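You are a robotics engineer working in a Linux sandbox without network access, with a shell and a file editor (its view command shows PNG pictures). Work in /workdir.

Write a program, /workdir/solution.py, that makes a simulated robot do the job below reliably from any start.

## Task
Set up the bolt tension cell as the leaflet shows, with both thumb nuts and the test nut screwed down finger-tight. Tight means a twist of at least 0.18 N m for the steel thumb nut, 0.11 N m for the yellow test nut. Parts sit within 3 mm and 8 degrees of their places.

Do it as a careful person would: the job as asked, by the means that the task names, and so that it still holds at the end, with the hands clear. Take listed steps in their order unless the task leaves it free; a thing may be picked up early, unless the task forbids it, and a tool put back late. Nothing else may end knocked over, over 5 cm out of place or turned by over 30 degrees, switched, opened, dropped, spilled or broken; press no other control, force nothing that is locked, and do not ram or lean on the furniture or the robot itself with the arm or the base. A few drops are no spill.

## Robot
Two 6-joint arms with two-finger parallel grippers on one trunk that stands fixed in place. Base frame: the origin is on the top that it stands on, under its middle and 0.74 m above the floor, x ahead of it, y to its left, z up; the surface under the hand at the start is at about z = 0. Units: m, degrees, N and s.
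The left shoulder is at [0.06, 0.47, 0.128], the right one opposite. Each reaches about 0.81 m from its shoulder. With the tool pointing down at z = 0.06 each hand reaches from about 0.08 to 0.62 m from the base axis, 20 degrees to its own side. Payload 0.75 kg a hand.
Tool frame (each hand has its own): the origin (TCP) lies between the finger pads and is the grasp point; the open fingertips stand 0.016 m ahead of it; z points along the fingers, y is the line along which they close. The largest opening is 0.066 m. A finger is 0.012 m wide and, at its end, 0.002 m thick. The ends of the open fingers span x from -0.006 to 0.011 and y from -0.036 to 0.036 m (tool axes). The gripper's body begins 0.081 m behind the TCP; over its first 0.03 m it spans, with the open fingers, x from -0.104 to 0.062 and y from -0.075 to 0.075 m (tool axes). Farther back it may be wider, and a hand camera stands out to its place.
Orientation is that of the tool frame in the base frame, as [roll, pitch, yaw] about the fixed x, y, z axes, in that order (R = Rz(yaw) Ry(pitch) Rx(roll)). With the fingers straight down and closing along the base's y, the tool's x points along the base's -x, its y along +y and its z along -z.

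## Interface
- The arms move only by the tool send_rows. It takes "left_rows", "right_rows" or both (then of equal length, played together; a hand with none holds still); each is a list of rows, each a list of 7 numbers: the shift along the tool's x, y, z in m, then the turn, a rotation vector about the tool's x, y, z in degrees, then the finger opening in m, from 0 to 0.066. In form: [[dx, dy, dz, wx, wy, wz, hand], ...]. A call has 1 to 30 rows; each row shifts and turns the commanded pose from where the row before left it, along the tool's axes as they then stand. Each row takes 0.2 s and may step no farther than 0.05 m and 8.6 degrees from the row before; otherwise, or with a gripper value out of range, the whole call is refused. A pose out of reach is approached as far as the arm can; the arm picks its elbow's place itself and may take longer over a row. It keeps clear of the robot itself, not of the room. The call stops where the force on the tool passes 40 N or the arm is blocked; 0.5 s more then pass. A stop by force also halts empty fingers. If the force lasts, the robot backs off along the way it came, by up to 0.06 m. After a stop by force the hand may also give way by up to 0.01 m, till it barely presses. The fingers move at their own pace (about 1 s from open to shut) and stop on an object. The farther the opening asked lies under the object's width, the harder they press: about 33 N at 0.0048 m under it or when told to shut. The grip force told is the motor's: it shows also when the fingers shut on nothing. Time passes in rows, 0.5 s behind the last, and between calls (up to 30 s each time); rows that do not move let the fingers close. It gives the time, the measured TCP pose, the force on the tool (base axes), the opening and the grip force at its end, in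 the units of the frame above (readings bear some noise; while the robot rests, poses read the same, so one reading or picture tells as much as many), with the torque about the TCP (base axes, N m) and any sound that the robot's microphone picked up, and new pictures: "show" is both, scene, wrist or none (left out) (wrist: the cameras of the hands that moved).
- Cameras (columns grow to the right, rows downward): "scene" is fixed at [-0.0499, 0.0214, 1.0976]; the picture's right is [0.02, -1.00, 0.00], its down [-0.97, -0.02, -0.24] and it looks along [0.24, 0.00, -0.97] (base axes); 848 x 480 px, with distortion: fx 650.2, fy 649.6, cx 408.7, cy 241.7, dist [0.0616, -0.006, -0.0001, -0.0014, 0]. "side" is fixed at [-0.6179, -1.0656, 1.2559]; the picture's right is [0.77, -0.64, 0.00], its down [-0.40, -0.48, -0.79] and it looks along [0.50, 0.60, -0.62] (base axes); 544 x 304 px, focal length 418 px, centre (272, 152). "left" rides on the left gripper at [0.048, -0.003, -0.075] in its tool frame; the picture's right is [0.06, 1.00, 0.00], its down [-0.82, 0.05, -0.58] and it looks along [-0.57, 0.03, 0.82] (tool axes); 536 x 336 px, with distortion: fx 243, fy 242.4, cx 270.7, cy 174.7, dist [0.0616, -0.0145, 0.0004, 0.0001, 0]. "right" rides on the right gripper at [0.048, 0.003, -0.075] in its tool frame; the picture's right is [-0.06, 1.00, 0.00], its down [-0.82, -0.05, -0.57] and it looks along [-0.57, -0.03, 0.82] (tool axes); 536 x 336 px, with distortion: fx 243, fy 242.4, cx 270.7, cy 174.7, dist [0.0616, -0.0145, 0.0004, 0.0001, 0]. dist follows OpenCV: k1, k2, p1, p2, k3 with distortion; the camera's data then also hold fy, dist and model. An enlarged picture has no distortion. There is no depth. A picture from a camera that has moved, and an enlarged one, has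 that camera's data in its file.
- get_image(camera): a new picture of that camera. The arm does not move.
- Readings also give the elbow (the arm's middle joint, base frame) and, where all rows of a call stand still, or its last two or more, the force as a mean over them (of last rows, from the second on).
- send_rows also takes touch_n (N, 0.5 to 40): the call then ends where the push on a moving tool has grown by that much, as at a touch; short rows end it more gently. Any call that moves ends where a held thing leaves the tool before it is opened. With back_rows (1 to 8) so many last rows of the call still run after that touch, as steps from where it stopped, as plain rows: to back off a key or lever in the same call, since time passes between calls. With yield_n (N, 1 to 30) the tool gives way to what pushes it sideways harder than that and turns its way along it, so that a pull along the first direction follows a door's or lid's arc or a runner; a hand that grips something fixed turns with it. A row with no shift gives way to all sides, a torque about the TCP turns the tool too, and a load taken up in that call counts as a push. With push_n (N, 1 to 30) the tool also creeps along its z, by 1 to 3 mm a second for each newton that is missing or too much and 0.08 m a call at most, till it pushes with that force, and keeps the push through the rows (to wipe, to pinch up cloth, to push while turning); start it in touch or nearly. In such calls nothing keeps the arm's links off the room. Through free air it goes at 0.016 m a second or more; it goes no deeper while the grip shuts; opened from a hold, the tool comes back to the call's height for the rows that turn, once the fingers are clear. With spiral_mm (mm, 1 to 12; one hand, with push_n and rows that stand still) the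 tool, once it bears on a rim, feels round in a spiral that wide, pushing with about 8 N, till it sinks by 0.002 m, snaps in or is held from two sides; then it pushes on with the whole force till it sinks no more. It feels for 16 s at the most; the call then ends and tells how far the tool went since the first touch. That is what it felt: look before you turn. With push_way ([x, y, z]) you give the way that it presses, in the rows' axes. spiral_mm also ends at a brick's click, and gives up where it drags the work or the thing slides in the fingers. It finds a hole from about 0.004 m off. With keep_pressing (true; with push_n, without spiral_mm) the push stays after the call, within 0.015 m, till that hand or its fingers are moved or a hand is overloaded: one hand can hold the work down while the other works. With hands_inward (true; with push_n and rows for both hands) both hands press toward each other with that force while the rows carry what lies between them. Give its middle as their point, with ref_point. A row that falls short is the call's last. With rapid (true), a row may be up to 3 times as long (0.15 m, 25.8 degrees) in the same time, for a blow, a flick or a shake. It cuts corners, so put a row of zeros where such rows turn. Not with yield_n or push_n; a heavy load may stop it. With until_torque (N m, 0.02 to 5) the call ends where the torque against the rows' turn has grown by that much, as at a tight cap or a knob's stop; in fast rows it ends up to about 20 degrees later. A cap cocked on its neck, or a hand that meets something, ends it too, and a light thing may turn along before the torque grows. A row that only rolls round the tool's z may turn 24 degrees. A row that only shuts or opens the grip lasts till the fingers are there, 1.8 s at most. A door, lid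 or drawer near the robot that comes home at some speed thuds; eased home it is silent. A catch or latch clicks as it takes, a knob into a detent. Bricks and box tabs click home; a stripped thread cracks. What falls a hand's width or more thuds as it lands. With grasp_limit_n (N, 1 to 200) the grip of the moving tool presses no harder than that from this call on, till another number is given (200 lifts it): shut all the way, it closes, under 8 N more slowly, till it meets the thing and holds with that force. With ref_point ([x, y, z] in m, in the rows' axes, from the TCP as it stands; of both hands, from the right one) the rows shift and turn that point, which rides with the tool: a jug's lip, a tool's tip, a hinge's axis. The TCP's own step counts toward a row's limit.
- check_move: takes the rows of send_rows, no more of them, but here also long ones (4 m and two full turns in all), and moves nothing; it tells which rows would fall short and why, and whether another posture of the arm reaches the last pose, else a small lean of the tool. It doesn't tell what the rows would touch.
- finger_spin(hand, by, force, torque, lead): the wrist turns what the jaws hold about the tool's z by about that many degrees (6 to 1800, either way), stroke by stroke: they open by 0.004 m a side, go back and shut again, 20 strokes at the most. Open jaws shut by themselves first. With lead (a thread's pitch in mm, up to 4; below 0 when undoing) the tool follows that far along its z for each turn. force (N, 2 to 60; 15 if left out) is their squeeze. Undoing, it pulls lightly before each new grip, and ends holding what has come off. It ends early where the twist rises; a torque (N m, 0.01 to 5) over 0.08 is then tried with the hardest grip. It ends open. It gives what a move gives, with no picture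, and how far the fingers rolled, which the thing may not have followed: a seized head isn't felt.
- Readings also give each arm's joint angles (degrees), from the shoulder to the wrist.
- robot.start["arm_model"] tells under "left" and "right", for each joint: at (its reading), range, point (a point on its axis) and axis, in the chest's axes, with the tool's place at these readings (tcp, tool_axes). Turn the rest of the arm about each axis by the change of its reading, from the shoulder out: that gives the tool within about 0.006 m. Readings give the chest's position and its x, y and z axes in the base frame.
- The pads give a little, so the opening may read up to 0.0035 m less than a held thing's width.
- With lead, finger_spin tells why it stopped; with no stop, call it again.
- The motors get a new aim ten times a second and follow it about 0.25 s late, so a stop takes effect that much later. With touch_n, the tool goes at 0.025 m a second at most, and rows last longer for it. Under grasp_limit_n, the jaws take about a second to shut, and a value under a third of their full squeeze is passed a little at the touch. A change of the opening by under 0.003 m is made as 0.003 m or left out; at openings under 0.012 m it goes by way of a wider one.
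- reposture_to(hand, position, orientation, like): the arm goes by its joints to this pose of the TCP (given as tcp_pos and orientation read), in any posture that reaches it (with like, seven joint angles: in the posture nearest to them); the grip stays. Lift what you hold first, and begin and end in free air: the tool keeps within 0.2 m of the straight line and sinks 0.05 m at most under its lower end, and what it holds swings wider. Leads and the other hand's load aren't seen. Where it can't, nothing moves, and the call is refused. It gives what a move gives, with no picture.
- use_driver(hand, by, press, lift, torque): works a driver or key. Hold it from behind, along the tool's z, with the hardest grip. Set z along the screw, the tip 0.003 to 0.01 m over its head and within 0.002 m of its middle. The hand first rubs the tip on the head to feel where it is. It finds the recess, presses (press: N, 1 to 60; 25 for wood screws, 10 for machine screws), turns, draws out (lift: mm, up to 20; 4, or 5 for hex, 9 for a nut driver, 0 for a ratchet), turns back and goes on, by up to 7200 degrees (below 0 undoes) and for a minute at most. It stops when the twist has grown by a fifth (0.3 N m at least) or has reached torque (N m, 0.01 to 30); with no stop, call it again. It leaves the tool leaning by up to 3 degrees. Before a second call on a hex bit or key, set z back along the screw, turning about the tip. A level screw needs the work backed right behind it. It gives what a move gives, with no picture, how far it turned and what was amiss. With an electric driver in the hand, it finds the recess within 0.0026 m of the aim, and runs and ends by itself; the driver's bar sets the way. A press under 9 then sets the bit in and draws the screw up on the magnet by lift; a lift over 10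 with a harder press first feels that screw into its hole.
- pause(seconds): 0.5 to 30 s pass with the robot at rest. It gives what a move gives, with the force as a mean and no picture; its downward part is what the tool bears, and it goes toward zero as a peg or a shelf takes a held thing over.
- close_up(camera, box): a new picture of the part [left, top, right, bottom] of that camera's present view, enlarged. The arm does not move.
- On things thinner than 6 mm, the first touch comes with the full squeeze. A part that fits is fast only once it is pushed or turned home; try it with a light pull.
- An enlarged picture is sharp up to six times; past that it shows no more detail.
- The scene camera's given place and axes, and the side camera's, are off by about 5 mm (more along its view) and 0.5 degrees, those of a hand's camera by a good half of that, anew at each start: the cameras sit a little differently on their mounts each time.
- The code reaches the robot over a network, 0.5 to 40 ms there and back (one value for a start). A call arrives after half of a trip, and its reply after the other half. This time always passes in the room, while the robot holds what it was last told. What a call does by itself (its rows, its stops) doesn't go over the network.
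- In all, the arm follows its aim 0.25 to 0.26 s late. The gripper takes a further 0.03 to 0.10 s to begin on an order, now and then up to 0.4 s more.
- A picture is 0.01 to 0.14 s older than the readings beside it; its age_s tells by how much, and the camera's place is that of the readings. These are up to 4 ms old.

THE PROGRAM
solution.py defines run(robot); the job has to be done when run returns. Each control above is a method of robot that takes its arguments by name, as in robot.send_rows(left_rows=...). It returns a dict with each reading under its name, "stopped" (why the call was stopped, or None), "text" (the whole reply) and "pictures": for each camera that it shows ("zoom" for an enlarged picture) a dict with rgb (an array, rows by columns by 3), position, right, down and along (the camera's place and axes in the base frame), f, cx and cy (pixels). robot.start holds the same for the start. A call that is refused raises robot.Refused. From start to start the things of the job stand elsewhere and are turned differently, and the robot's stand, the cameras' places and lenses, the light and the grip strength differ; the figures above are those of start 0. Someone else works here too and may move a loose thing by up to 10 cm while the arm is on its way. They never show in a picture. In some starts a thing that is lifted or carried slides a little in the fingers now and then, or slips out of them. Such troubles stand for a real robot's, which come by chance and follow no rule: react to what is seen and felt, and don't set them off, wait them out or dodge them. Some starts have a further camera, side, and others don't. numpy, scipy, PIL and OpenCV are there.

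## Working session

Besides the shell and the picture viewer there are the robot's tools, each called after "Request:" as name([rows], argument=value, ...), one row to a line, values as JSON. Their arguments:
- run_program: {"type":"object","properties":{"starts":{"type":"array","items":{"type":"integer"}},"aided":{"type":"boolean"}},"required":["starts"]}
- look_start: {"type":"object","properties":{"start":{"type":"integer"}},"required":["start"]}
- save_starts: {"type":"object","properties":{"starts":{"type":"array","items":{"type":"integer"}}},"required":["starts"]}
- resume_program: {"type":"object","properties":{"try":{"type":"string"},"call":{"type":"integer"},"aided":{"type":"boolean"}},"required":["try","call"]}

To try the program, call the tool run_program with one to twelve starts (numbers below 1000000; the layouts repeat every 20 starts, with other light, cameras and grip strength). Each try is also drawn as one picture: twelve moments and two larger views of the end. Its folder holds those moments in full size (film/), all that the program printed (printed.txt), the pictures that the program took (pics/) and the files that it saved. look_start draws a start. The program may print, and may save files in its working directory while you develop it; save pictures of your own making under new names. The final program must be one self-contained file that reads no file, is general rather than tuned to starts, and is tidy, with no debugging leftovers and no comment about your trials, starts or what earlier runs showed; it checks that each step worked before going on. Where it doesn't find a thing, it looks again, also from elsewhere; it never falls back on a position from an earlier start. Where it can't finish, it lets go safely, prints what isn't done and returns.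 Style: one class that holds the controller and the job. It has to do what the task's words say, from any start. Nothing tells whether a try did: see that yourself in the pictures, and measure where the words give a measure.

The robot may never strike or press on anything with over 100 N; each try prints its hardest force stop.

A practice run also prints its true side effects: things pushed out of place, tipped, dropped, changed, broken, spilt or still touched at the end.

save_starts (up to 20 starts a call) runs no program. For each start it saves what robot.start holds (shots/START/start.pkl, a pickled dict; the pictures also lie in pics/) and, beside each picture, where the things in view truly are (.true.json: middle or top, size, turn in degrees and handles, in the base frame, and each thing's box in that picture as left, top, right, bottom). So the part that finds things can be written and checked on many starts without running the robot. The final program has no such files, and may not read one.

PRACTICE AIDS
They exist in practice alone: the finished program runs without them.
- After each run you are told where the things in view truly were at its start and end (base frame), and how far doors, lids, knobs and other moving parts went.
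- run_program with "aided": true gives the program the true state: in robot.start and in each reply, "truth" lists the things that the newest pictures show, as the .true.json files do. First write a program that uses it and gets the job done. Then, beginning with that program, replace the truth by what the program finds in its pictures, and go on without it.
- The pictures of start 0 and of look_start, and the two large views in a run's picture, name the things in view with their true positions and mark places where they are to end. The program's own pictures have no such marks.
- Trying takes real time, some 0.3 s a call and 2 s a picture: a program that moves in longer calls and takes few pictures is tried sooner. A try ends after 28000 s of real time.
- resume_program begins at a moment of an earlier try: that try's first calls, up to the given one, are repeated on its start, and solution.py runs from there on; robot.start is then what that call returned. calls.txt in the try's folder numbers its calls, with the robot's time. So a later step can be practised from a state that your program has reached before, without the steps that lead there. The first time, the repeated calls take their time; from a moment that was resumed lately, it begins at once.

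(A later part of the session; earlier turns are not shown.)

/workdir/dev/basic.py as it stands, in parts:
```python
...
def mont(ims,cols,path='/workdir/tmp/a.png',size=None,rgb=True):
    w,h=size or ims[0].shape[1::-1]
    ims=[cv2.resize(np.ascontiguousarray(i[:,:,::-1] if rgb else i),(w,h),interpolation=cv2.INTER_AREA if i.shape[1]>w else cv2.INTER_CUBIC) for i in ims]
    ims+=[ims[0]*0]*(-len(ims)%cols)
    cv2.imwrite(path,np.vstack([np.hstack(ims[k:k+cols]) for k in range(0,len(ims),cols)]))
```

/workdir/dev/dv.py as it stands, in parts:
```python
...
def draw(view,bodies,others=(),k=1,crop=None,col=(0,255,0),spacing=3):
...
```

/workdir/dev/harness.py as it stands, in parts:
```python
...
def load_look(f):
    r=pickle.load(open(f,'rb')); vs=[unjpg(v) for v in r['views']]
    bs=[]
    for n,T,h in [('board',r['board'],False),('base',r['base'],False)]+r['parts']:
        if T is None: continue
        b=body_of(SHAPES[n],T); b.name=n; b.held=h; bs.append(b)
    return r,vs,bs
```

Request:
run_program(starts=[120,121,123,124,125,128,129,131,132,135])

```text
start 120: the program ran to its end; ended at 1198 s after 855 calls; force stops 0; side effects: none; picture: runs/023_start120/film.png
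truly, at the start (base frame, m): bolt head holder middle [0.168, 0.168, 0.019], turned 2.0 degrees; yellow test bolt middle [0.402, 0.067, 0.046], turned 132.0 degrees; load cell ring middle [0.403, 0.197, 0.023], turned -78.0 degrees; cell spacer sleeve middle [0.307, 0.167, 0.031], turned -9.0 degrees; cell spacer sleeve middle [0.276, -0.348, 0.031], turned 38.0 degrees; bearing plate middle [0.365, -0.235, 0.025], turned -90.0 degrees; brass bolt bush middle [0.402, 0.353, 0.024], turned 101.0 degrees; steel thumb nut middle [0.244, 0.314, 0.02], turned -86.0 degrees; steel thumb nut middle [0.204, -0.161, 0.02], turned -172.0 degrees; yellow test nut middle [0.402, -0.419, 0.017], turned -136.0 degrees; tension cell base middle [0.31, -0.035, 0.05], turned -90.0 degrees; tension cell work board middle [0.31, -0.035, 0.013], turned -90.0 degrees; tension cell leaflet middle [0.545, -0.035, 0.133], turned -90.0 degrees
truly, at the end (base frame, m): bolt head holder middle [0.31, -0.035, 0.036], turned 90.0 degrees; yellow test bolt middle [0.31, -0.036, 0.074], turned 149.0 degrees; load cell ring middle [0.311, -0.036, 0.059], turned -106.0 degrees; cell spacer sleeve middle [0.31, 0.02, 0.053], turned 156.0 degrees; cell spacer sleeve middle [0.31, -0.091, 0.053], turned 42.0 degrees; bearing plate middle [0.31, -0.036, 0.076], turned -90.0 degrees; brass bolt bush middle [0.31, -0.036, 0.082], turned 29.0 degrees; hardened washer middle [0.31, -0.036, 0.096], turned -59.0 degrees; steel thumb nut middle [0.31, 0.02, 0.094], turned 119.0 degrees; steel thumb nut middle [0.31, -0.09, 0.094], turned 27.0 degrees; yellow test nut middle [0.31, -0.036, 0.11], turned 130.0 degrees; orange cloth middle [0.279, -0.532, 0.022], its own corners [[0.346, -0.505, 0.017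], [0.326, -0.617, 0.022], [0.333, -0.561, 0.052], [0.242, -0.446, 0.001]], 22% lying open
bolt: dropped on purpose
bolt: the left arm stopped: stopped in row 5 (left hand): the held thing left the tool; the commanded pose is now the measured one
sleeve: dropped on purpose
sleeve: the right arm stopped: stopped in row 12 (right hand): the held thing left the tool; the commanded pose is now the measured one
plate: dropped on purpose
thumb nut: the left arm stopped: stopped in row 7 (left hand): the held thing left the tool; the commanded pose is now the measured one
thumb nut: dropped on purpose
bush: dropped on purpose
washer: the washer is not where it was expected
washer: dropped on purpose
test nut: dropped on purpose
The cell is built and its three nuts are tight.

start 121: the program ran to its end; ended at 988 s after 636 calls; force stops 0; side effects: none; picture: runs/023_start121/film.png
truly, at the start (base frame, m): bolt head holder middle [0.211, 0.219, 0.024], turned 20.0 degrees; yellow test bolt middle [0.414, 0.097, 0.046], turned -3.0 degrees; load cell ring middle [0.398, 0.199, 0.023], turned 41.0 degrees; cell spacer sleeve middle [0.279, 0.126, 0.031], turned 130.0 degrees; cell spacer sleeve middle [0.201, -0.148, 0.031], turned -48.0 degrees; bearing plate middle [0.365, -0.235, 0.025], turned -90.0 degrees; brass bolt bush middle [0.314, 0.341, 0.024], turned 57.0 degrees; hardened washer middle [0.27, -0.185, 0.023], turned -90.0 degrees; steel thumb nut middle [0.201, 0.281, 0.02], turned 65.0 degrees; steel thumb nut middle [0.233, -0.404, 0.02], turned 6.0 degrees; yellow test nut middle [0.416, -0.308, 0.017], turned -131.0 degrees; tension cell base middle [0.31, -0.035, 0.05], turned -90.0 degrees; tension cell work board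 middle [0.31, -0.035, 0.013], turned -90.0 degrees; tension cell leaflet middle [0.545, -0.035, 0.133], turned -90.0 degrees
truly, at the end (base frame, m): bolt head holder middle [0.311, -0.035, 0.036], turned 90.0 degrees; yellow test bolt middle [0.311, -0.035, 0.074], turned -31.0 degrees; load cell ring middle [0.311, -0.034, 0.059], turned -83.0 degrees; cell spacer sleeve middle [0.311, 0.02, 0.053], turned 129.0 degrees; cell spacer sleeve middle [0.311, -0.09, 0.053], turned 147.0 degrees; bearing plate middle [0.311, -0.035, 0.076], turned 90.0 degrees; brass bolt bush middle [0.311, -0.034, 0.082], turned 15.0 degrees; hardened washer middle [0.311, -0.035, 0.096], turned 98.0 degrees; steel thumb nut middle [0.311, 0.02, 0.094], turned -81.0 degrees; steel thumb nut middle [0.311, -0.09, 0.094], turned -109.0 degrees; yellow test nut middle [0.311, -0.035, 0.11], turned -176.0 degrees; orange cloth middle [0.279, -0.532, 0.022], its own corners [[0.346, -0.505, 0.017], [0.326, -0.617, 0.022], [0.333, -0.561, 0.052], [0.242, -0.446, 0.001]], 22% lying open
holder: dropped on purpose
ring: dropped on purpose
sleeve: dropped on purpose
plate: dropped on purpose
washer: dropped on purpose
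test nut: dropped on purpose
The cell is built and its three nuts are tight.

start 123: the program ran to its end; ended at 1969 s after 1276 calls; force stops 0; side effects: none; picture: runs/023_start123/film.png
truly, at the start (base frame, m): bolt head holder middle [0.193, -0.027, 0.024], turned 88.0 degrees; yellow test bolt middle [0.42, 0.163, 0.046], turned -161.0 degrees; load cell ring middle [0.365, 0.286, 0.023], turned 18.0 degrees; cell spacer sleeve middle [0.232, 0.029, 0.031], turned -40.0 degrees; cell spacer sleeve middle [0.224, -0.384, 0.031], turned -50.0 degrees; bearing plate middle [0.365, -0.235, 0.025], turned -90.0 degrees; brass bolt bush middle [0.342, 0.349, 0.024], turned 26.0 degrees; hardened washer middle [0.27, -0.185, 0.023], turned -90.0 degrees; steel thumb nut middle [0.295, 0.362, 0.02], turned 126.0 degrees; steel thumb nut middle [0.259, -0.327, 0.02], turned -42.0 degrees; yellow test nut middle [0.415, -0.266, 0.017], turned -95.0 degrees; tension cell base middle [0.31, -0.035, 0.05], turned -90.0 degrees; tension cell work board middle [0.31, -0.035, 0.013], turned -90.0 degrees; tension cell leaflet middle [0.545, -0.035, 0.133], turned -90.0 degrees
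truly, at the end (base frame, m): bolt head holder middle [0.31, -0.035, 0.036], turned 90.0 degrees; yellow test bolt middle [0.31, -0.035, 0.074], turned -150.0 degrees; load cell ring middle [0.311, -0.036, 0.059], turned 90.0 degrees; cell spacer sleeve middle [0.31, 0.02, 0.053], turned -29.0 degrees; cell spacer sleeve middle [0.31, -0.09, 0.053], turned -16.0 degrees; bearing plate middle [0.384, -0.052, 0.02], turned -92.0 degrees; brass bolt bush middle [0.342, 0.349, 0.024], turned 26.0 degrees; hardened washer middle [0.27, -0.185, 0.023], turned -90.0 degrees; steel thumb nut middle [0.295, 0.362, 0.02], turned 126.0 degrees; steel thumb nut middle [0.259, -0.327, 0.02], turned -42.0 degrees; yellow test nut middle [0.415, -0.266, 0.017], turned -95.0 degrees; orange cloth middle [0.279, -0.532, 0.022], its own corners [[0.346, -0.505, 0.017], [0.326, -0.617, 0.022], [0.333, -0.561, 0.052], [0.242, -0.446, 0.001]], 22% lying open
bolt: dropped on purpose
ring: dropped on purpose
plate: dropped on purpose
plate: the plate cannot be taken where it seems to be
plate: the plate cannot be taken where it seems to be
plate: the plate cannot be taken where it seems to be
plate: the plate cannot be taken where it seems to be
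plate: the plate cannot be taken where it seems to be
plate: the plate cannot be taken where it seems to be
plate: the plate cannot be taken where it seems to be
plate: the plate cannot be taken where it seems to be
plate: the plate cannot be taken where it seems to be
plate: the plate cannot be taken where it seems to be
plate: the plate cannot be taken where it seems to be
plate: the plate cannot be taken where it seems to be
plate: the plate cannot be taken where it seems to be
plate: the plate cannot be taken where it seems to be
plate: the plate cannot be taken where it seems to be
Giving up: the plate could not be fitted
Not done: plate, thumb nut, thumb nut, bush, washer, test nut

start 124: the program ran to its end; ended at 801 s after 513 calls; force stops 0; side effects: none; picture: runs/023_start124/film.png
truly, at the start (base frame, m): bolt head holder middle [0.183, 0.247, 0.024], turned 65.0 degrees; yellow test bolt middle [0.403, -0.108, 0.046], turned -41.0 degrees; load cell ring middle [0.457, 0.219, 0.018], turned -178.0 degrees; cell spacer sleeve middle [0.209, 0.045, 0.031], turned 19.0 degrees; cell spacer sleeve middle [0.194, -0.194, 0.031], turned -157.0 degrees; bearing plate middle [0.365, -0.235, 0.025], turned -90.0 degrees; brass bolt bush middle [0.318, 0.34, 0.024], turned -30.0 degrees; hardened washer middle [0.27, -0.185, 0.023], turned -90.0 degrees; steel thumb nut middle [0.217, 0.301, 0.02], turned 86.0 degrees; steel thumb nut middle [0.187, -0.29, 0.02], turned -115.0 degrees; yellow test nut middle [0.402, -0.367, 0.017], turned -124.0 degrees; tension cell base middle [0.31, -0.035, 0.05], turned -90.0 degrees; tension cell work board middle [0.31, -0.035, 0.013], turned -90.0 degrees; tension cell leaflet middle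 [0.545, -0.035, 0.133], turned -90.0 degrees
truly, at the end (base frame, m): bolt head holder middle [0.311, -0.035, 0.036], turned 90.0 degrees; yellow test bolt middle [0.311, -0.035, 0.074], turned -34.0 degrees; load cell ring middle [0.311, -0.035, 0.059], turned -135.0 degrees; cell spacer sleeve middle [0.311, 0.019, 0.053], turned 32.0 degrees; cell spacer sleeve middle [0.311, -0.091, 0.053], turned -157.0 degrees; bearing plate middle [0.311, -0.036, 0.076], turned -90.0 degrees; brass bolt bush middle [0.311, -0.036, 0.083], turned -28.0 degrees; hardened washer middle [0.311, -0.035, 0.097], turned -67.0 degrees; steel thumb nut middle [0.31, 0.02, 0.094], turned 13.0 degrees; steel thumb nut middle [0.31, -0.09, 0.094], turned 107.0 degrees; yellow test nut middle [0.311, -0.035, 0.11], turned 131.0 degrees; orange cloth middle [0.279, -0.532, 0.022], its own corners [[0.346, -0.505, 0.017], [0.326, -0.617, 0.022], [0.333, -0.561, 0.052], [0.242, -0.446, 0.001]], 22% lying open
thumb nut: dropped on purpose
bush: dropped on purpose
washer: dropped on purpose
The cell is built and its three nuts are tight.

start 125: the program ran to its end; ended at 1015 s after 797 calls; force stops 0; side effects: cell washer is still touched; picture: runs/023_start125/film.png
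truly, at the start (base frame, m): bolt head holder middle [0.222, 0.157, 0.024], turned -51.0 degrees; yellow test bolt middle [0.393, -0.065, 0.046], turned -38.0 degrees; load cell ring middle [0.36, 0.195, 0.023], turned -90.0 degrees; cell spacer sleeve middle [0.231, 0.014, 0.031], turned -15.0 degrees; cell spacer sleeve middle [0.294, -0.374, 0.031], turned -80.0 degrees; bearing plate middle [0.365, -0.235, 0.025], turned -90.0 degrees; brass bolt bush middle [0.386, 0.325, 0.024], turned -122.0 degrees; hardened washer middle [0.27, -0.185, 0.023], turned -90.0 degrees; steel thumb nut middle [0.261, 0.318, 0.02], turned -180.0 degrees; steel thumb nut middle [0.307, -0.416, 0.02], turned -85.0 degrees; yellow test nut middle [0.427, -0.305, 0.017], turned 68.0 degrees; tension cell base middle [0.31, -0.035, 0.05], turned -90.0 degrees; tension cell work board middle [0.31, -0.035, 0.013], turned -90.0 degrees; tension cell leaflet middle [0.545, -0.035, 0.133], turned -90.0 degrees
truly, at the end (base frame, m): bolt head holder middle [0.31, -0.035, 0.036], turned -90.0 degrees; yellow test bolt middle [0.311, -0.035, 0.074], turned -90.0 degrees; load cell ring middle [0.311, -0.035, 0.059], turned -151.0 degrees; cell spacer sleeve middle [0.311, 0.02, 0.053], turned 0.0 degrees; cell spacer sleeve middle [0.31, -0.089, 0.053], turned -42.0 degrees; bearing plate middle [0.311, -0.035, 0.076], turned -90.0 degrees; brass bolt bush middle [0.311, -0.034, 0.082], turned -41.0 degrees; hardened washer middle [0.312, -0.034, 0.132], turned -99.0 degrees; steel thumb nut middle [0.31, 0.02, 0.094], turned 30.0 degrees; steel thumb nut middle [0.31, -0.09, 0.094], turned -175.0 degrees; yellow test nut middle [0.427, -0.305, 0.017], turned 68.0 degrees; tension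 cell base middle [0.31, -0.035, 0.05], turned -90.0 degrees; tension cell work board middle [0.31, -0.035, 0.013], turned -90.0 degrees; tension cell leaflet middle [0.545, -0.035, 0.133], turned -90.0 degrees
bolt: dropped on purpose
ring: dropped on purpose
ring: the left arm stopped: stopped in row 8 (left hand): the held thing left the tool; the commanded pose is now the measured one
ring: the ring is not where it was expected
plate: the right arm stopped: stopped in row 8 (right hand): the held thing left the tool; the commanded pose is now the measured one
thumb nut: dropped on purpose
bush: dropped on purpose
washer: dropped on purpose
washer: a pose is out of the right arm's reach
washer: there is no room for the washer
washer: there is no room for the washer
washer: there is no room for the washer
washer: there is no room for the washer
washer: there is no room for the washer
washer: there is no room for the washer
washer: there is no room for the washer
washer: there is no room for the washer
washer: there is no room for the washer
washer: there is no room for the washer
washer: there is no room for the washer
washer: there is no room for the washer
washer: there is no room for the washer
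washer: there is no room for the washer
Giving up: the washer could not be fitted
there is no room for the washer
Not done: washer, test nut

start 128: the program ran to its end; ended at 1033 s after 721 calls; force stops 0; side effects: none; picture: runs/023_start128/film.png
truly, at the start (base frame, m): bolt head holder middle [0.251, 0.094, 0.024], turned -95.0 degrees; yellow test bolt middle [0.42, 0.034, 0.046], turned -101.0 degrees; load cell ring middle [0.348, 0.364, 0.023], turned -107.0 degrees; cell spacer sleeve middle [0.157, 0.095, 0.009], turned -90.0 degrees; cell spacer sleeve middle [0.219, -0.323, 0.031], turned -50.0 degrees; bearing plate middle [0.365, -0.235, 0.025], turned -90.0 degrees; brass bolt bush middle [0.4, 0.208, 0.024], turned 108.0 degrees; hardened washer middle [0.27, -0.185, 0.023], turned -90.0 degrees; steel thumb nut middle [0.254, 0.288, 0.02], turned -167.0 degrees; steel thumb nut middle [0.212, -0.223, 0.02], turned 23.0 degrees; yellow test nut middle [0.36, -0.419, 0.017], turned 143.0 degrees; tension cell base middle [0.31, -0.035, 0.05], turned -90.0 degrees; tension cell work board middle [0.31, -0.035, 0.013], turned -90.0 degrees; tension cell leaflet middle [0.548, -0.056, 0.133], turned -91.0 degrees
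truly, at the end (base frame, m): bolt head holder middle [0.31, -0.035, 0.036], turned -90.0 degrees; yellow test bolt middle [0.31, -0.035, 0.074], turned -91.0 degrees; load cell ring middle [0.31, -0.035, 0.059], turned 159.0 degrees; cell spacer sleeve middle [0.31, 0.021, 0.053], turned -157.0 degrees; cell spacer sleeve middle [0.31, -0.09, 0.053], turned -33.0 degrees; bearing plate middle [0.31, -0.034, 0.076], turned -90.0 degrees; brass bolt bush middle [0.31, -0.034, 0.082], turned 70.0 degrees; hardened washer middle [0.309, -0.034, 0.096], turned -89.0 degrees; steel thumb nut middle [0.31, 0.02, 0.094], turned -154.0 degrees; steel thumb nut middle [0.31, -0.09, 0.094], turned -121.0 degrees; yellow test nut middle [0.31, -0.035, 0.11], turned -171.0 degrees; orange cloth middle [0.279, -0.532, 0.022], its own corners [[0.346, -0.505, 0.017], [0.326, -0.617, 0.022], [0.333, -0.561, 0.052], [0.242, -0.446, 0.001]], 22% lying open
bolt: dropped on purpose
ring: dropped on purpose
sleeve: dropped on purpose
thumb nut: dropped on purpose
thumb nut: the thumb nut is not where it was expected
bush: dropped on purpose
test nut: dropped on purpose
The cell is built and its three nuts are tight.

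start 129: the program ran to its end; ended at 919 s after 626 calls; force stops 0; side effects: none; picture: runs/023_start129/film.png
truly, at the start (base frame, m): bolt head holder middle [0.207, 0.076, 0.024], turned 91.0 degrees; yellow test bolt middle [0.386, 0.156, 0.046], turned 100.0 degrees; load cell ring middle [0.403, 0.293, 0.023], turned 8.0 degrees; cell spacer sleeve middle [0.219, 0.13, 0.031], turned 22.0 degrees; cell spacer sleeve middle [0.326, -0.245, 0.031], turned -164.0 degrees; bearing plate middle [0.365, -0.135, 0.025], turned -90.0 degrees; brass bolt bush middle [0.42, 0.392, 0.024], turned 61.0 degrees; hardened washer middle [0.27, -0.085, 0.023], turned -90.0 degrees; steel thumb nut middle [0.298, 0.437, 0.02], turned -156.0 degrees; steel thumb nut middle [0.167, -0.1, 0.013], turned -90.0 degrees; yellow test nut middle [0.392, -0.349, 0.005], turned 158.0 degrees; tension cell base middle [0.31, 0.065, 0.05], turned -90.0 degrees; tension cell work board middle [0.31, 0.065, 0.013], turned -90.0 degrees; tension cell leaflet middle [0.545, 0.065, 0.133], turned -90.0 degrees
truly, at the end (base frame, m): bolt head holder middle [0.31, 0.065, 0.036], turned 90.0 degrees; yellow test bolt middle [0.31, 0.065, 0.074], turned 88.0 degrees; load cell ring middle [0.31, 0.066, 0.059], turned -22.0 degrees; cell spacer sleeve middle [0.311, 0.119, 0.053], turned 37.0 degrees; cell spacer sleeve middle [0.311, 0.01, 0.053], turned -148.0 degrees; bearing plate middle [0.31, 0.065, 0.076], turned -90.0 degrees; brass bolt bush middle [0.31, 0.065, 0.082], turned 32.0 degrees; hardened washer middle [0.31, 0.066, 0.096], turned -75.0 degrees; steel thumb nut middle [0.31, 0.12, 0.095], turned -39.0 degrees; steel thumb nut middle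 [0.31, 0.01, 0.094], turned -64.0 degrees; yellow test nut middle [0.31, 0.065, 0.11], turned -49.0 degrees; orange cloth middle [0.279, -0.432, 0.022], its own corners [[0.346, -0.405, 0.017], [0.326, -0.517, 0.022], [0.333, -0.461, 0.052], [0.242, -0.346, 0.001]], 22% lying open
holder: dropped on purpose
thumb nut: dropped on purpose
bush: dropped on purpose
test nut: dropped on purpose
The cell is built and its three nuts are tight.

start 131: the program ran to its end; ended at 965 s after 651 calls; force stops 0; side effects: none; picture: runs/023_start131/film.png
truly, at the start (base frame, m): bolt head holder middle [0.342, 0.248, 0.024], turned 167.0 degrees; yellow test bolt middle [0.416, -0.014, 0.046], turned -80.0 degrees; load cell ring middle [0.434, 0.296, 0.023], turned 79.0 degrees; cell spacer sleeve middle [0.229, 0.156, 0.031], turned 148.0 degrees; cell spacer sleeve middle [0.205, -0.197, 0.031], turned -14.0 degrees; bearing plate middle [0.365, -0.235, 0.025], turned -90.0 degrees; brass bolt bush middle [0.371, 0.358, 0.024], turned 151.0 degrees; hardened washer middle [0.27, -0.185, 0.023], turned -90.0 degrees; steel thumb nut middle [0.213, 0.275, 0.02], turned 76.0 degrees; steel thumb nut middle [0.249, -0.247, 0.02], turned -51.0 degrees; yellow test nut middle [0.423, -0.402, 0.017], turned -169.0 degrees; tension cell base middle [0.31, -0.035, 0.05], turned -90.0 degrees; tension cell work board middle [0.31, -0.035, 0.013], turned -90.0 degrees; tension cell leaflet middle [0.545, -0.035, 0.133], turned -90.0 degrees
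truly, at the end (base frame, m): bolt head holder middle [0.31, -0.035, 0.036], turned 90.0 degrees; yellow test bolt middle [0.31, -0.035, 0.074], turned -90.0 degrees; load cell ring middle [0.31, -0.034, 0.059], turned 61.0 degrees; cell spacer sleeve middle [0.31, 0.021, 0.053], turned 147.0 degrees; cell spacer sleeve middle [0.311, -0.09, 0.053], turned -9.0 degrees; bearing plate middle [0.31, -0.035, 0.076], turned -90.0 degrees; brass bolt bush middle [0.311, -0.035, 0.083], turned 112.0 degrees; hardened washer middle [0.311, -0.034, 0.097], turned -77.0 degrees; steel thumb nut middle [0.311, 0.02, 0.094], turned -91.0 degrees; steel thumb nut middle [0.31, -0.09, 0.094], turned -129.0 degrees; yellow test nut middle [0.31, -0.035, 0.112], turned 4.0 degrees; orange cloth middle [0.279, -0.532, 0.022], its own corners [[0.346, -0.505, 0.017], [0.326, -0.617, 0.022], [0.333, -0.561, 0.052], [0.242, -0.446, 0.001]], 22% lying open
holder: dropped on purpose
bolt: dropped on purpose
ring: dropped on purpose
sleeve: dropped on purpose
thumb nut: the left arm stopped: stopped in row 7 (left hand): the held thing left the tool; the commanded pose is now the measured one
thumb nut: the left arm stopped: stopped in row 8 (left hand): the held thing left the tool; the commanded pose is now the measured one
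washer: dropped on purpose
washer: the right arm stopped: stopped in row 8 (right hand): the held thing left the tool; the commanded pose is now the measured one
test nut: dropped on purpose
The cell is built and its three nuts are tight.

start 132: the program ran to its end; ended at 928 s after 585 calls; force stops 0; side effects: none; picture: runs/023_start132/film.png
truly, at the start (base frame, m): bolt head holder middle [0.343, 0.206, 0.024], turned -168.0 degrees; yellow test bolt middle [0.394, 0.19, 0.046], turned 144.0 degrees; load cell ring middle [0.311, 0.398, 0.023], turned -112.0 degrees; cell spacer sleeve middle [0.193, 0.028, 0.031], turned 24.0 degrees; cell spacer sleeve middle [0.259, -0.244, 0.031], turned -54.0 degrees; bearing plate middle [0.365, -0.185, 0.025], turned -90.0 degrees; brass bolt bush middle [0.402, 0.378, 0.024], turned -99.0 degrees; hardened washer middle [0.27, -0.135, 0.023], turned -90.0 degrees; steel thumb nut middle [0.298, 0.338, 0.02], turned 47.0 degrees; steel thumb nut middle [0.324, -0.306, 0.02], turned -156.0 degrees; yellow test nut middle [0.389, -0.367, 0.017], turned 24.0 degrees; tension cell base middle [0.31, 0.015, 0.05], turned -90.0 degrees; tension cell work board middle [0.31, 0.015, 0.013], turned -90.0 degrees; tension cell leaflet middle [0.545, 0.015, 0.133], turned -90.0 degrees
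truly, at the end (base frame, m): bolt head holder middle [0.31, 0.015, 0.036], turned 90.0 degrees; yellow test bolt middle [0.31, 0.015, 0.074], turned 147.0 degrees; load cell ring middle [0.31, 0.015, 0.059], turned -156.0 degrees; cell spacer sleeve middle [0.31, 0.069, 0.053], turned 39.0 degrees; cell spacer sleeve middle [0.31, -0.041, 0.053], turned 100.0 degrees; bearing plate middle [0.311, 0.015, 0.076], turned -90.0 degrees; brass bolt bush middle [0.311, 0.015, 0.084], turned -151.0 degrees; hardened washer middle [0.31, 0.015, 0.098], turned -89.0 degrees; steel thumb nut middle [0.31, 0.07, 0.094], turned -115.0 degrees; steel thumb nut middle [0.31, -0.04, 0.094], turned 27.0 degrees; yellow test nut middle [0.31, 0.015, 0.11], turned -104.0 degrees; orange cloth middle [0.279, -0.482, 0.022], its own corners [[0.346, -0.455, 0.017], [0.326, -0.567, 0.022], [0.333, -0.511, 0.052], [0.242, -0.396, 0.001]], 22% lying open
holder: dropped on purpose
sleeve: dropped on purpose
thumb nut: dropped on purpose
washer: dropped on purpose
test nut: dropped on purpose
The cell is built and its three nuts are tight.

start 135: the program ran to its end; ended at 2390 s after 1542 calls; force stops 0; side effects: none; picture: runs/023_start135/film.png
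truly, at the start (base frame, m): bolt head holder middle [0.155, 0.196, 0.014], turned 85.0 degrees; yellow test bolt middle [0.402, -0.041, 0.046], turned -169.0 degrees; load cell ring middle [0.378, 0.23, 0.023], turned 115.0 degrees; cell spacer sleeve middle [0.262, 0.085, 0.031], turned -151.0 degrees; cell spacer sleeve middle [0.197, -0.253, 0.031], turned 7.0 degrees; bearing plate middle [0.365, -0.235, 0.025], turned -90.0 degrees; brass bolt bush middle [0.439, 0.255, 0.024], turned 126.0 degrees; hardened washer middle [0.27, -0.185, 0.023], turned -90.0 degrees; steel thumb nut middle [0.288, 0.32, 0.02], turned -113.0 degrees; steel thumb nut middle [0.308, -0.39, 0.02], turned 107.0 degrees; yellow test nut middle [0.416, -0.276, 0.017], turned 112.0 degrees; tension cell base middle [0.31, -0.035, 0.05], turned -90.0 degrees; tension cell work board middle [0.31, -0.035, 0.013], turned -90.0 degrees; tension cell leaflet middle [0.545, -0.035, 0.133], turned -90.0 degrees
truly, at the end (base frame, m): bolt head holder middle [0.31, -0.035, 0.036], turned -90.0 degrees; yellow test bolt middle [0.309, -0.035, 0.074], turned -150.0 degrees; load cell ring middle [0.309, -0.035, 0.059], turned 99.0 degrees; cell spacer sleeve middle [0.31, 0.02, 0.053], turned -131.0 degrees; cell spacer sleeve middle [0.31, -0.09, 0.053], turned 2.0 degrees; bearing plate middle [0.385, -0.106, 0.02], turned -104.0 degrees; brass bolt bush middle [0.439, 0.255, 0.024], turned 126.0 degrees; hardened washer middle [0.27, -0.185, 0.023], turned -90.0 degrees; steel thumb nut middle [0.288, 0.32, 0.02], turned -113.0 degrees; steel thumb nut middle [0.308, -0.39, 0.02], turned 107.0 degrees; yellow test nut middle [0.416, -0.276, 0.017], turned 112.0 degrees; orange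 cloth middle [0.279, -0.532, 0.022], its own corners [[0.346, -0.505, 0.017], [0.326, -0.617, 0.022], [0.333, -0.561, 0.052], [0.242, -0.446, 0.001]], 22% lying open
holder: dropped on purpose
holder: the holder lies another way than it seemed
holder: the holder lies another way than it seemed
ring: the left arm stopped: stopped in row 5 (left hand): the held thing left the tool; the commanded pose is now the measured one
ring: dropped on purpose
sleeve: the left arm stopped: stopped in row 8 (left hand): the held thing left the tool; the commanded pose is now the measured one
sleeve: dropped on purpose
sleeve: the left arm stopped: stopped in row 9 (left hand): the held thing left the tool; the commanded pose is now the measured one
plate: dropped on purpose
plate: the plate cannot be taken where it seems to be
plate: the plate cannot be taken where it seems to be
plate: the plate cannot be taken where it seems to be
plate: the plate cannot be taken where it seems to be
plate: the plate cannot be taken where it seems to be
plate: the plate cannot be taken where it seems to be
plate: the plate cannot be taken where it seems to be
plate: the plate cannot be taken where it seems to be
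plate: the plate cannot be taken where it seems to be
plate: the plate cannot be taken where it seems to be
plate: the plate cannot be taken where it seems to be
plate: the plate cannot be taken where it seems to be
plate: the plate cannot be taken where it seems to be
plate: the plate cannot be taken where it seems to be
plate: the plate cannot be taken where it seems to be
Giving up: the plate could not be fitted
Not done: plate, thumb nut, thumb nut, bush, washer, test nut
```

```bash
cd /workdir
f(){ grep -v -E 'blob|still|creep|  look' runs/023_start$1/say.txt | awk -v a=$2 -v b=$3 '{k=substr($1,2,length($1)-2)+0; if (k>=a && k<=b) print}' | cut -c1-200; }
for s in 123 135; do n=$(grep 'DROP plate' runs/023_start$s/say.txt | sed 's/\[\([0-9]*\)\].*/\1/'); echo == $s; f $s $n $((n+30)); done
n=$(grep 'DROP washer' runs/023_start125/say.txt | sed 's/\[\([0-9]*\)\].*/\1/'); echo == 125; f 125 $n 760 | head -40; echo == 135; f 135 60 330 | head -80
```

```text
== 123
[302] ## DROP plate [315.55 -45.09 133.  ] 19 23
[305] !! recover  None
[305] == checkpoint recover t 441.2 cpu 93
[310]   in the cell 0.19 [313.44 -33.65  75.96]
[312] board [313.22 -35.32   0.  ] (0.7744557675576731, 872)
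[320]  found plate [387.85 -51.67  19.9 ] 8 0.82
[320] !! recover  None
[320] == checkpoint recover t 452.7 cpu 99
[321] board [313.45 -35.29   0.  ] (0.7750716126877678, 872)
== 135
[568] ## DROP plate [ 326.27 -106.52  125.48] 13 23
[571] !! recover  None
[571] == checkpoint recover t 875.4 cpu 150
[576] board [313.29 -36.16   0.  ] (0.7205867492802421, 677)
[583]  found plate [ 388.28 -104.95   21.87] 9 0.89
[583] !! recover  None
[583] == checkpoint recover t 885.4 cpu 154
[584] board [313.46 -36.05   0.  ] (0.7227043460785737, 677)
== 125
[675] ## DROP washer [301.83 -49.7  134.73] 15 19
[678] !! recover  None
[678] == checkpoint recover t 937.0 cpu 168
[683]   in the cell 0.22 [308.88 -31.69 105.19]
[685] board [309.33 -32.81   0.  ] (0.7426726331542005, 686)
== 135
[71] == checkpoint holder t 135.2 cpu 51
[71] plan holder move left 4.04 [-100.03    6.27  138.5    52.75   53.57   45.6 ] [-24.24  16.55 122.28 -66.39  55.61 128.06] [328.44 175.22  28.  ]
[76]   inspect holder 0.53 [ 0.   -0.01  0.   -0.01 -0.   -0.01]
[79]   inspect holder 0.57 [ 0. -0.  0.  0. -0. -0.]
[80]  grasp miss [-0.74  0.28 -0.41  0.03  0.15  0.03]
[81]  width 35.7 36
[84]   held 0.72 [-0.04  0.12 -0.05 -0.28  0.    0.37]
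[85] ## DROP holder [200.21 194.71 107.1 ] 13 43
[88] !! recover  None
[88] == checkpoint recover t 171.7 cpu 55
[94] board [313.47 -34.89   0.  ] (0.7580332301076687, 677)
[105]  found holder [188.06 197.12  26.  ] 90 0.71
[105] plan holder move left 4.74 [-84.53  16.55 115.42  27.73  73.72  37.1 ] [-24.58  13.24 132.57 -86.89  48.25 136.76] [328.44 175.22  28.  ]
[109]   inspect holder 0.8 [  -0.7    -0.61    0.72  123.12 -126.27    0.21]
[109] !! recover  None
[109] == checkpoint recover t 196.4 cpu 59
[115] board [313.68 -34.88   0.  ] (0.7582890031451803, 677)
[126] plan holder move left 4.99 [-37.25   6.86 133.   -48.06  58.2  131.36] [-73.94  10.93 132.46  84.25  41.26  50.77] [298.47 145.19  28.  ]
[130]   inspect holder 0.88 [  -0.02   -0.      0.01  125.86 -128.67   -0.34]
[130] !! recover  None
[130] == checkpoint recover t 223.6 cpu 63
[136] board [313.5  -35.17   0.  ] (0.7587773037873509, 677)
[147] plan holder move left 4.82 [ -85.96   18.71  114.07   29.96   77.52 -144.93] [-79.73  18.95 118.77  39.81  79.52  34.22] [238.38 235.13  28.  ]
[151]   inspect holder 0.73 [ 0.   -0.01  0.   -0.01 -0.01 -0.  ]
[154]   inspect holder 0.67 [ 0.   -0.    0.   -0.01 -0.   -0.01]
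[155]  grasp miss [-0.63  0.72  0.52 -0.26  0.15 -0.1 ]
[156]  width 35.7 36
[159]   held 0.75 [ 0.17  0.01  0.16  0.44 -0.25  0.32]
[163]   held 0.86 [ 0.03 -0.01 -0.07  0.1   0.08  0.03]
[169]   inspect holder 0.88 [-0.    0.   -0.   -0.01 -0.01 -0.  ]
[169]   resting 0.88 [ 0.    0.03 -0.09  0.06  0.09  0.02]
[169]  released holder [-269.31  -75.3    24.05    0.01    0.06 -134.94]
[169]  found holder [238.08 234.44  24.05] 0 0.71
[169] plan holder direct left 1.82 [-54.03  -5.85 135.24   2.49  40.73 -10.9 ] [-61.63  40.6   61.52  -5.06  69.13  29.75] [313.65 -34.79  36.  ]
[172]   inspect holder 0.81 [ 0.01 -0.    0.01 -0.02 -0.02  0.  ]
[175]   inspect holder 0.82 [ 0.   -0.    0.   -0.   -0.01 -0.  ]
[177]  grasp miss [ 0.13 -0.15  0.48 -0.04 -0.12  0.16]
[178]  width 27.5 28
[181]   held 0.83 [-0.27  0.06  0.22 -0.02 -0.    0.03]
[185]   held 0.84 [-0.03  0.    0.03  0.03 -0.04  0.01]
[188]   held 0.81 [ 0.05 -0.01 -0.07 -0.01  0.03  0.  ]
[189]   dipped [ 0.24  0.39 -1.61  0.25  0.18  0.08]
[190]   pressed [ 0.31 -0.31 -0.61 -0.15  0.04 -0.17] [1.8, -0.3, 11.4]
[195]   inspect holder 0.85 [   0.      0.03    0.05    0.4    -1.34 -179.99]
[195]   resting 0.85 [ -0.02   0.14   0.17  -0.26   0.8  180.  ]
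[195]  released holder [  0.46   0.35  35.97  -0.17  -0.04 179.99]
[195] == checkpoint bolt t 316.2 cpu 77
[195] plan bolt direct right 0.23 [51.12 45.39 51.75 -0.   82.87  9.3 ] [59.77 32.57 69.3  -0.   78.13 -0.29] [313.65 -34.79  73.8 ]
[201]   inspect bolt 0.59 [-0.01 -0.    0.04  0.01 -0.02 -0.05]
[204]   inspect bolt 0.63 [-0.02 -0.02  0.08  0.01 -0.02 -0.02]
[205]  grasp miss [-0.56  0.12 -0.9   0.01  0.08  0.22]
[206]  width 10.9 12
[209]   held 0.31 [ 1.63 -0.    1.93  0.59  3.9   3.85]
[212]   held 0.66 [-0.66 -0.02  8.2  -0.35 -3.9  -0.  ]
[215]   held 0.63 [ 0.38 -0.05 -0.52  0.02 -0.43  0.1 ]
[219]   held 0.65 [ 0.05 -0.   -0.07  0.01 -0.03 -0.06]
[220]   dipped [-0.46  0.01 -2.97  0.28 -0.53  0.1 ]
[221]   pressed [-0.29  0.16  1.08  0.26 -0.16  0.01] [-0.9, -2.8, 7.0]
[226]   inspect bolt 0.71 [-0.01 -0.02  0.03 -0.02  0.02  0.12]
[226]   resting 0.72 [ 0.11  0.2  -0.72 -0.12  0.03  0.06]
[226]  released bolt [  0.16  -0.31  73.81  -0.06  -0.   120.23]
[226] == checkpoint ring t 364.1 cpu 83
[226] plan ring direct left 0.94 [-37.21  12.42 113.41   1.64  44.24  -7.7 ] [-63.55  38.98  61.63   0.67  69.41  -3.78] [313.65 -34.79  59.  ]
[230]   inspect ring 0.85 [-0.01  0.03  0.05  0.05 -0.    0.01]
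[233]   inspect ring 0.86 [-0.    0.01  0.01  0.01 -0.01 -0.  ]
[234]  grasp miss [-0.01  0.05  0.74  0.12 -0.15  0.27]
[235]  width 43.2 43.4
[238]   held 0.88 [ 0.21  0.06  0.16 -0.06 -0.04  0.04]
[240] !! recover  None
[240] == checkpoint recover t 390.3 cpu 85
[245] board [314.26 -34.58   0.  ] (0.7493376238138783, 677)
[260]  found ring [380.75 229.82  23.  ] 0 0.85
[260] plan ring direct left 1.2 [-36.86  12.37 113.48   0.09  44.14  -0.43] [-63.55  38.98  61.63   0.67  69.41  -3.78] [313.65 -34.79  59.  ]
[263]   inspect ring 0.86 [-0.    0.01  0.03  0.03 -0.02  0.  ]
[266]   inspect ring 0.87 [ 0.    0.    0.    0.01 -0.02 -0.  ]
[268]  grasp miss [ 0.    0.09  0.08  0.13 -0.02 -0.15]
[269]  width 43.2 43.4
[272]   held 0.88 [-0.8   0.04  0.63  0.02 -0.34 -0.02]
[273] ## DROP ring [375.18 207.36  75.18] 4 20
[276] !! recover  None
```

```bash
cd /workdir && grep -v -E 'still|creep' runs/023_start125/say.txt | awk '{k=substr($1,2,length($1)-2)+0; if (k>=685) print}' | grep -v "blob.*None" | cut -c1-200 | tail -62 | head -48; cat > tmp/t11.py <<'E'
from harness import *
ims=[]
for run,n,k in (('023_start123',320,0),('023_start135',583,0),('023_start135',105,0),('023_start135',109,1),('023_start135',130,1),('023_start135',209,1),('023_start135',212,1)):
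    r,vs,bs=load_look(f'runs/{run}/log/look_{n:04d}.pkl'); ims.append(cv2.resize(draw(vs[k],bs),(636,380)))
mont(ims,3)
E
./py tmp/t11.py
```

```text
[735]    blob [ 174.02 -329.96] False ('washer', 0.02, np.float64(-2.29), 0)
[736]    blob [300.   679.92] False ('washer', 0.01, np.float64(-1.05), 0)
[737]    blob [ -17.96 -369.96] False ('washer', 0.0, np.float64(-1.47), 0)
[738]    blob [ 174.02 -377.95] False ('washer', 0.02, np.float64(-2.27), 0)
[739]    blob [ 174.02 -261.97] False ('washer', 0.0, np.float64(-2.42), 0)
[742]    blob [ 174.02 -285.97] False ('washer', 0.04, np.float64(-2.14), 0)
[743]    blob [ 172.02 -187.98] False ('washer', 0.01, np.float64(-2.39), 0)
[744]    blob [174.02 107.99] False ('washer', 0.02, np.float64(-2.27), 0)
[745]    blob [ 174.02 -213.97] False ('washer', 0.02, np.float64(-2.28), 0)
[746]    blob [174.02 137.98] False ('washer', 0.03, np.float64(-2.25), 0)
[749]    blob [345.99 373.96] False ('washer', 0.01, np.float64(-2.41), 0)
[752]    blob [ 174.02 -143.98] False ('washer', 0.01, np.float64(-2.53), 0)
[756]    blob [443.98  14.  ] True ('washer', 0.17, np.float64(-0.81), 0)
[757]    blob [306.   -45.99] True ('washer', 0.53, np.float64(2.78), 0)
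[759]    blob [427.98 357.96] True ('washer', 0.02, np.float64(-2.92), 73)
[760]    blob [192.01 -12.  ] True ('washer', 0.21, np.float64(-1.11), 25)
[761]    blob [ 226.01 -441.95] True ('washer', 0.19, np.float64(-1.21), 75)
[762]    blob [192.01 357.96] True ('washer', 0.01, np.float64(-2.64), 84)
[764]    blob [ 188.01 -419.95] True ('washer', 0.1, np.float64(-1.89), 80)
[766]    blob [ 425.98 -421.95] True ('washer', 0.12, np.float64(-1.85), 70)
[767]    blob [312.  16.] True ('washer', 0.21, np.float64(-0.47), 0)
[767]  found washer [301.45 -48.84  82.96] 0 0.53
[767] plan washer direct right 2.19 [60.19 28.26 74.57 -0.   77.17 -3.56] [60.37 31.72 66.22  0.   82.06  0.36] [309.14 -31.93  96.  ]
[771]   look right 0.71 3912 [ 0.46 -0.22 -0.24 -0.02  0.06 -0.01] [0.06 0.05 0.06 0.03 0.03 0.03]
[771]   inspect washer 0.45 [-0.05 -0.07  0.07  0.02 -0.01  0.76]
[774]   look right 0.65 3570 [-0.46  0.03 -0.04 -0.04 -0.08  0.03] [0.06 0.1  0.06 0.05 0.04 0.04]
[774]   inspect washer 0.44 [-0.01 -0.01  0.12  0.15 -0.09 -0.03]
[775]  grasp miss [-0.58 -0.6   0.74  0.04  0.03 -0.02]
[776]  width 26.599999999999998 27.4
[779]   held 0.77 [  1.02  -0.01  -6.17  -0.11 -16.98  -0.03]
[779]   look right 0.78 2215 [-0.17 -0.08 -0.26 -0.01 -0.03  0.06] [0.07 0.1  0.07 0.05 0.04 0.04]
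[782]   held 0.84 [  0.33  -0.02  -0.82   0.34 -12.01   0.66]
[782]   look right 0.83 1753 [-0.76  0.   -0.12 -0.17 -0.07 -0.06] [0.11 0.17 0.07 0.06 0.04 0.03]
[782] !! recover  None
[782] == checkpoint recover t 996.0 cpu 198
[783] !! recover  None
[783] == checkpoint recover t 997.8 cpu 198
[784] !! recover  None
[784] == checkpoint recover t 998.9 cpu 199
[785] !! recover  None
[785] == checkpoint recover t 1000.2 cpu 199
[786] !! recover  None
[786] == checkpoint recover t 1001.4 cpu 200
[787] !! recover  None
[787] == checkpoint recover t 1002.6 cpu 200
[788] !! recover  None
[788] == checkpoint recover t 1003.8 cpu 201
[789] !! recover  None
```

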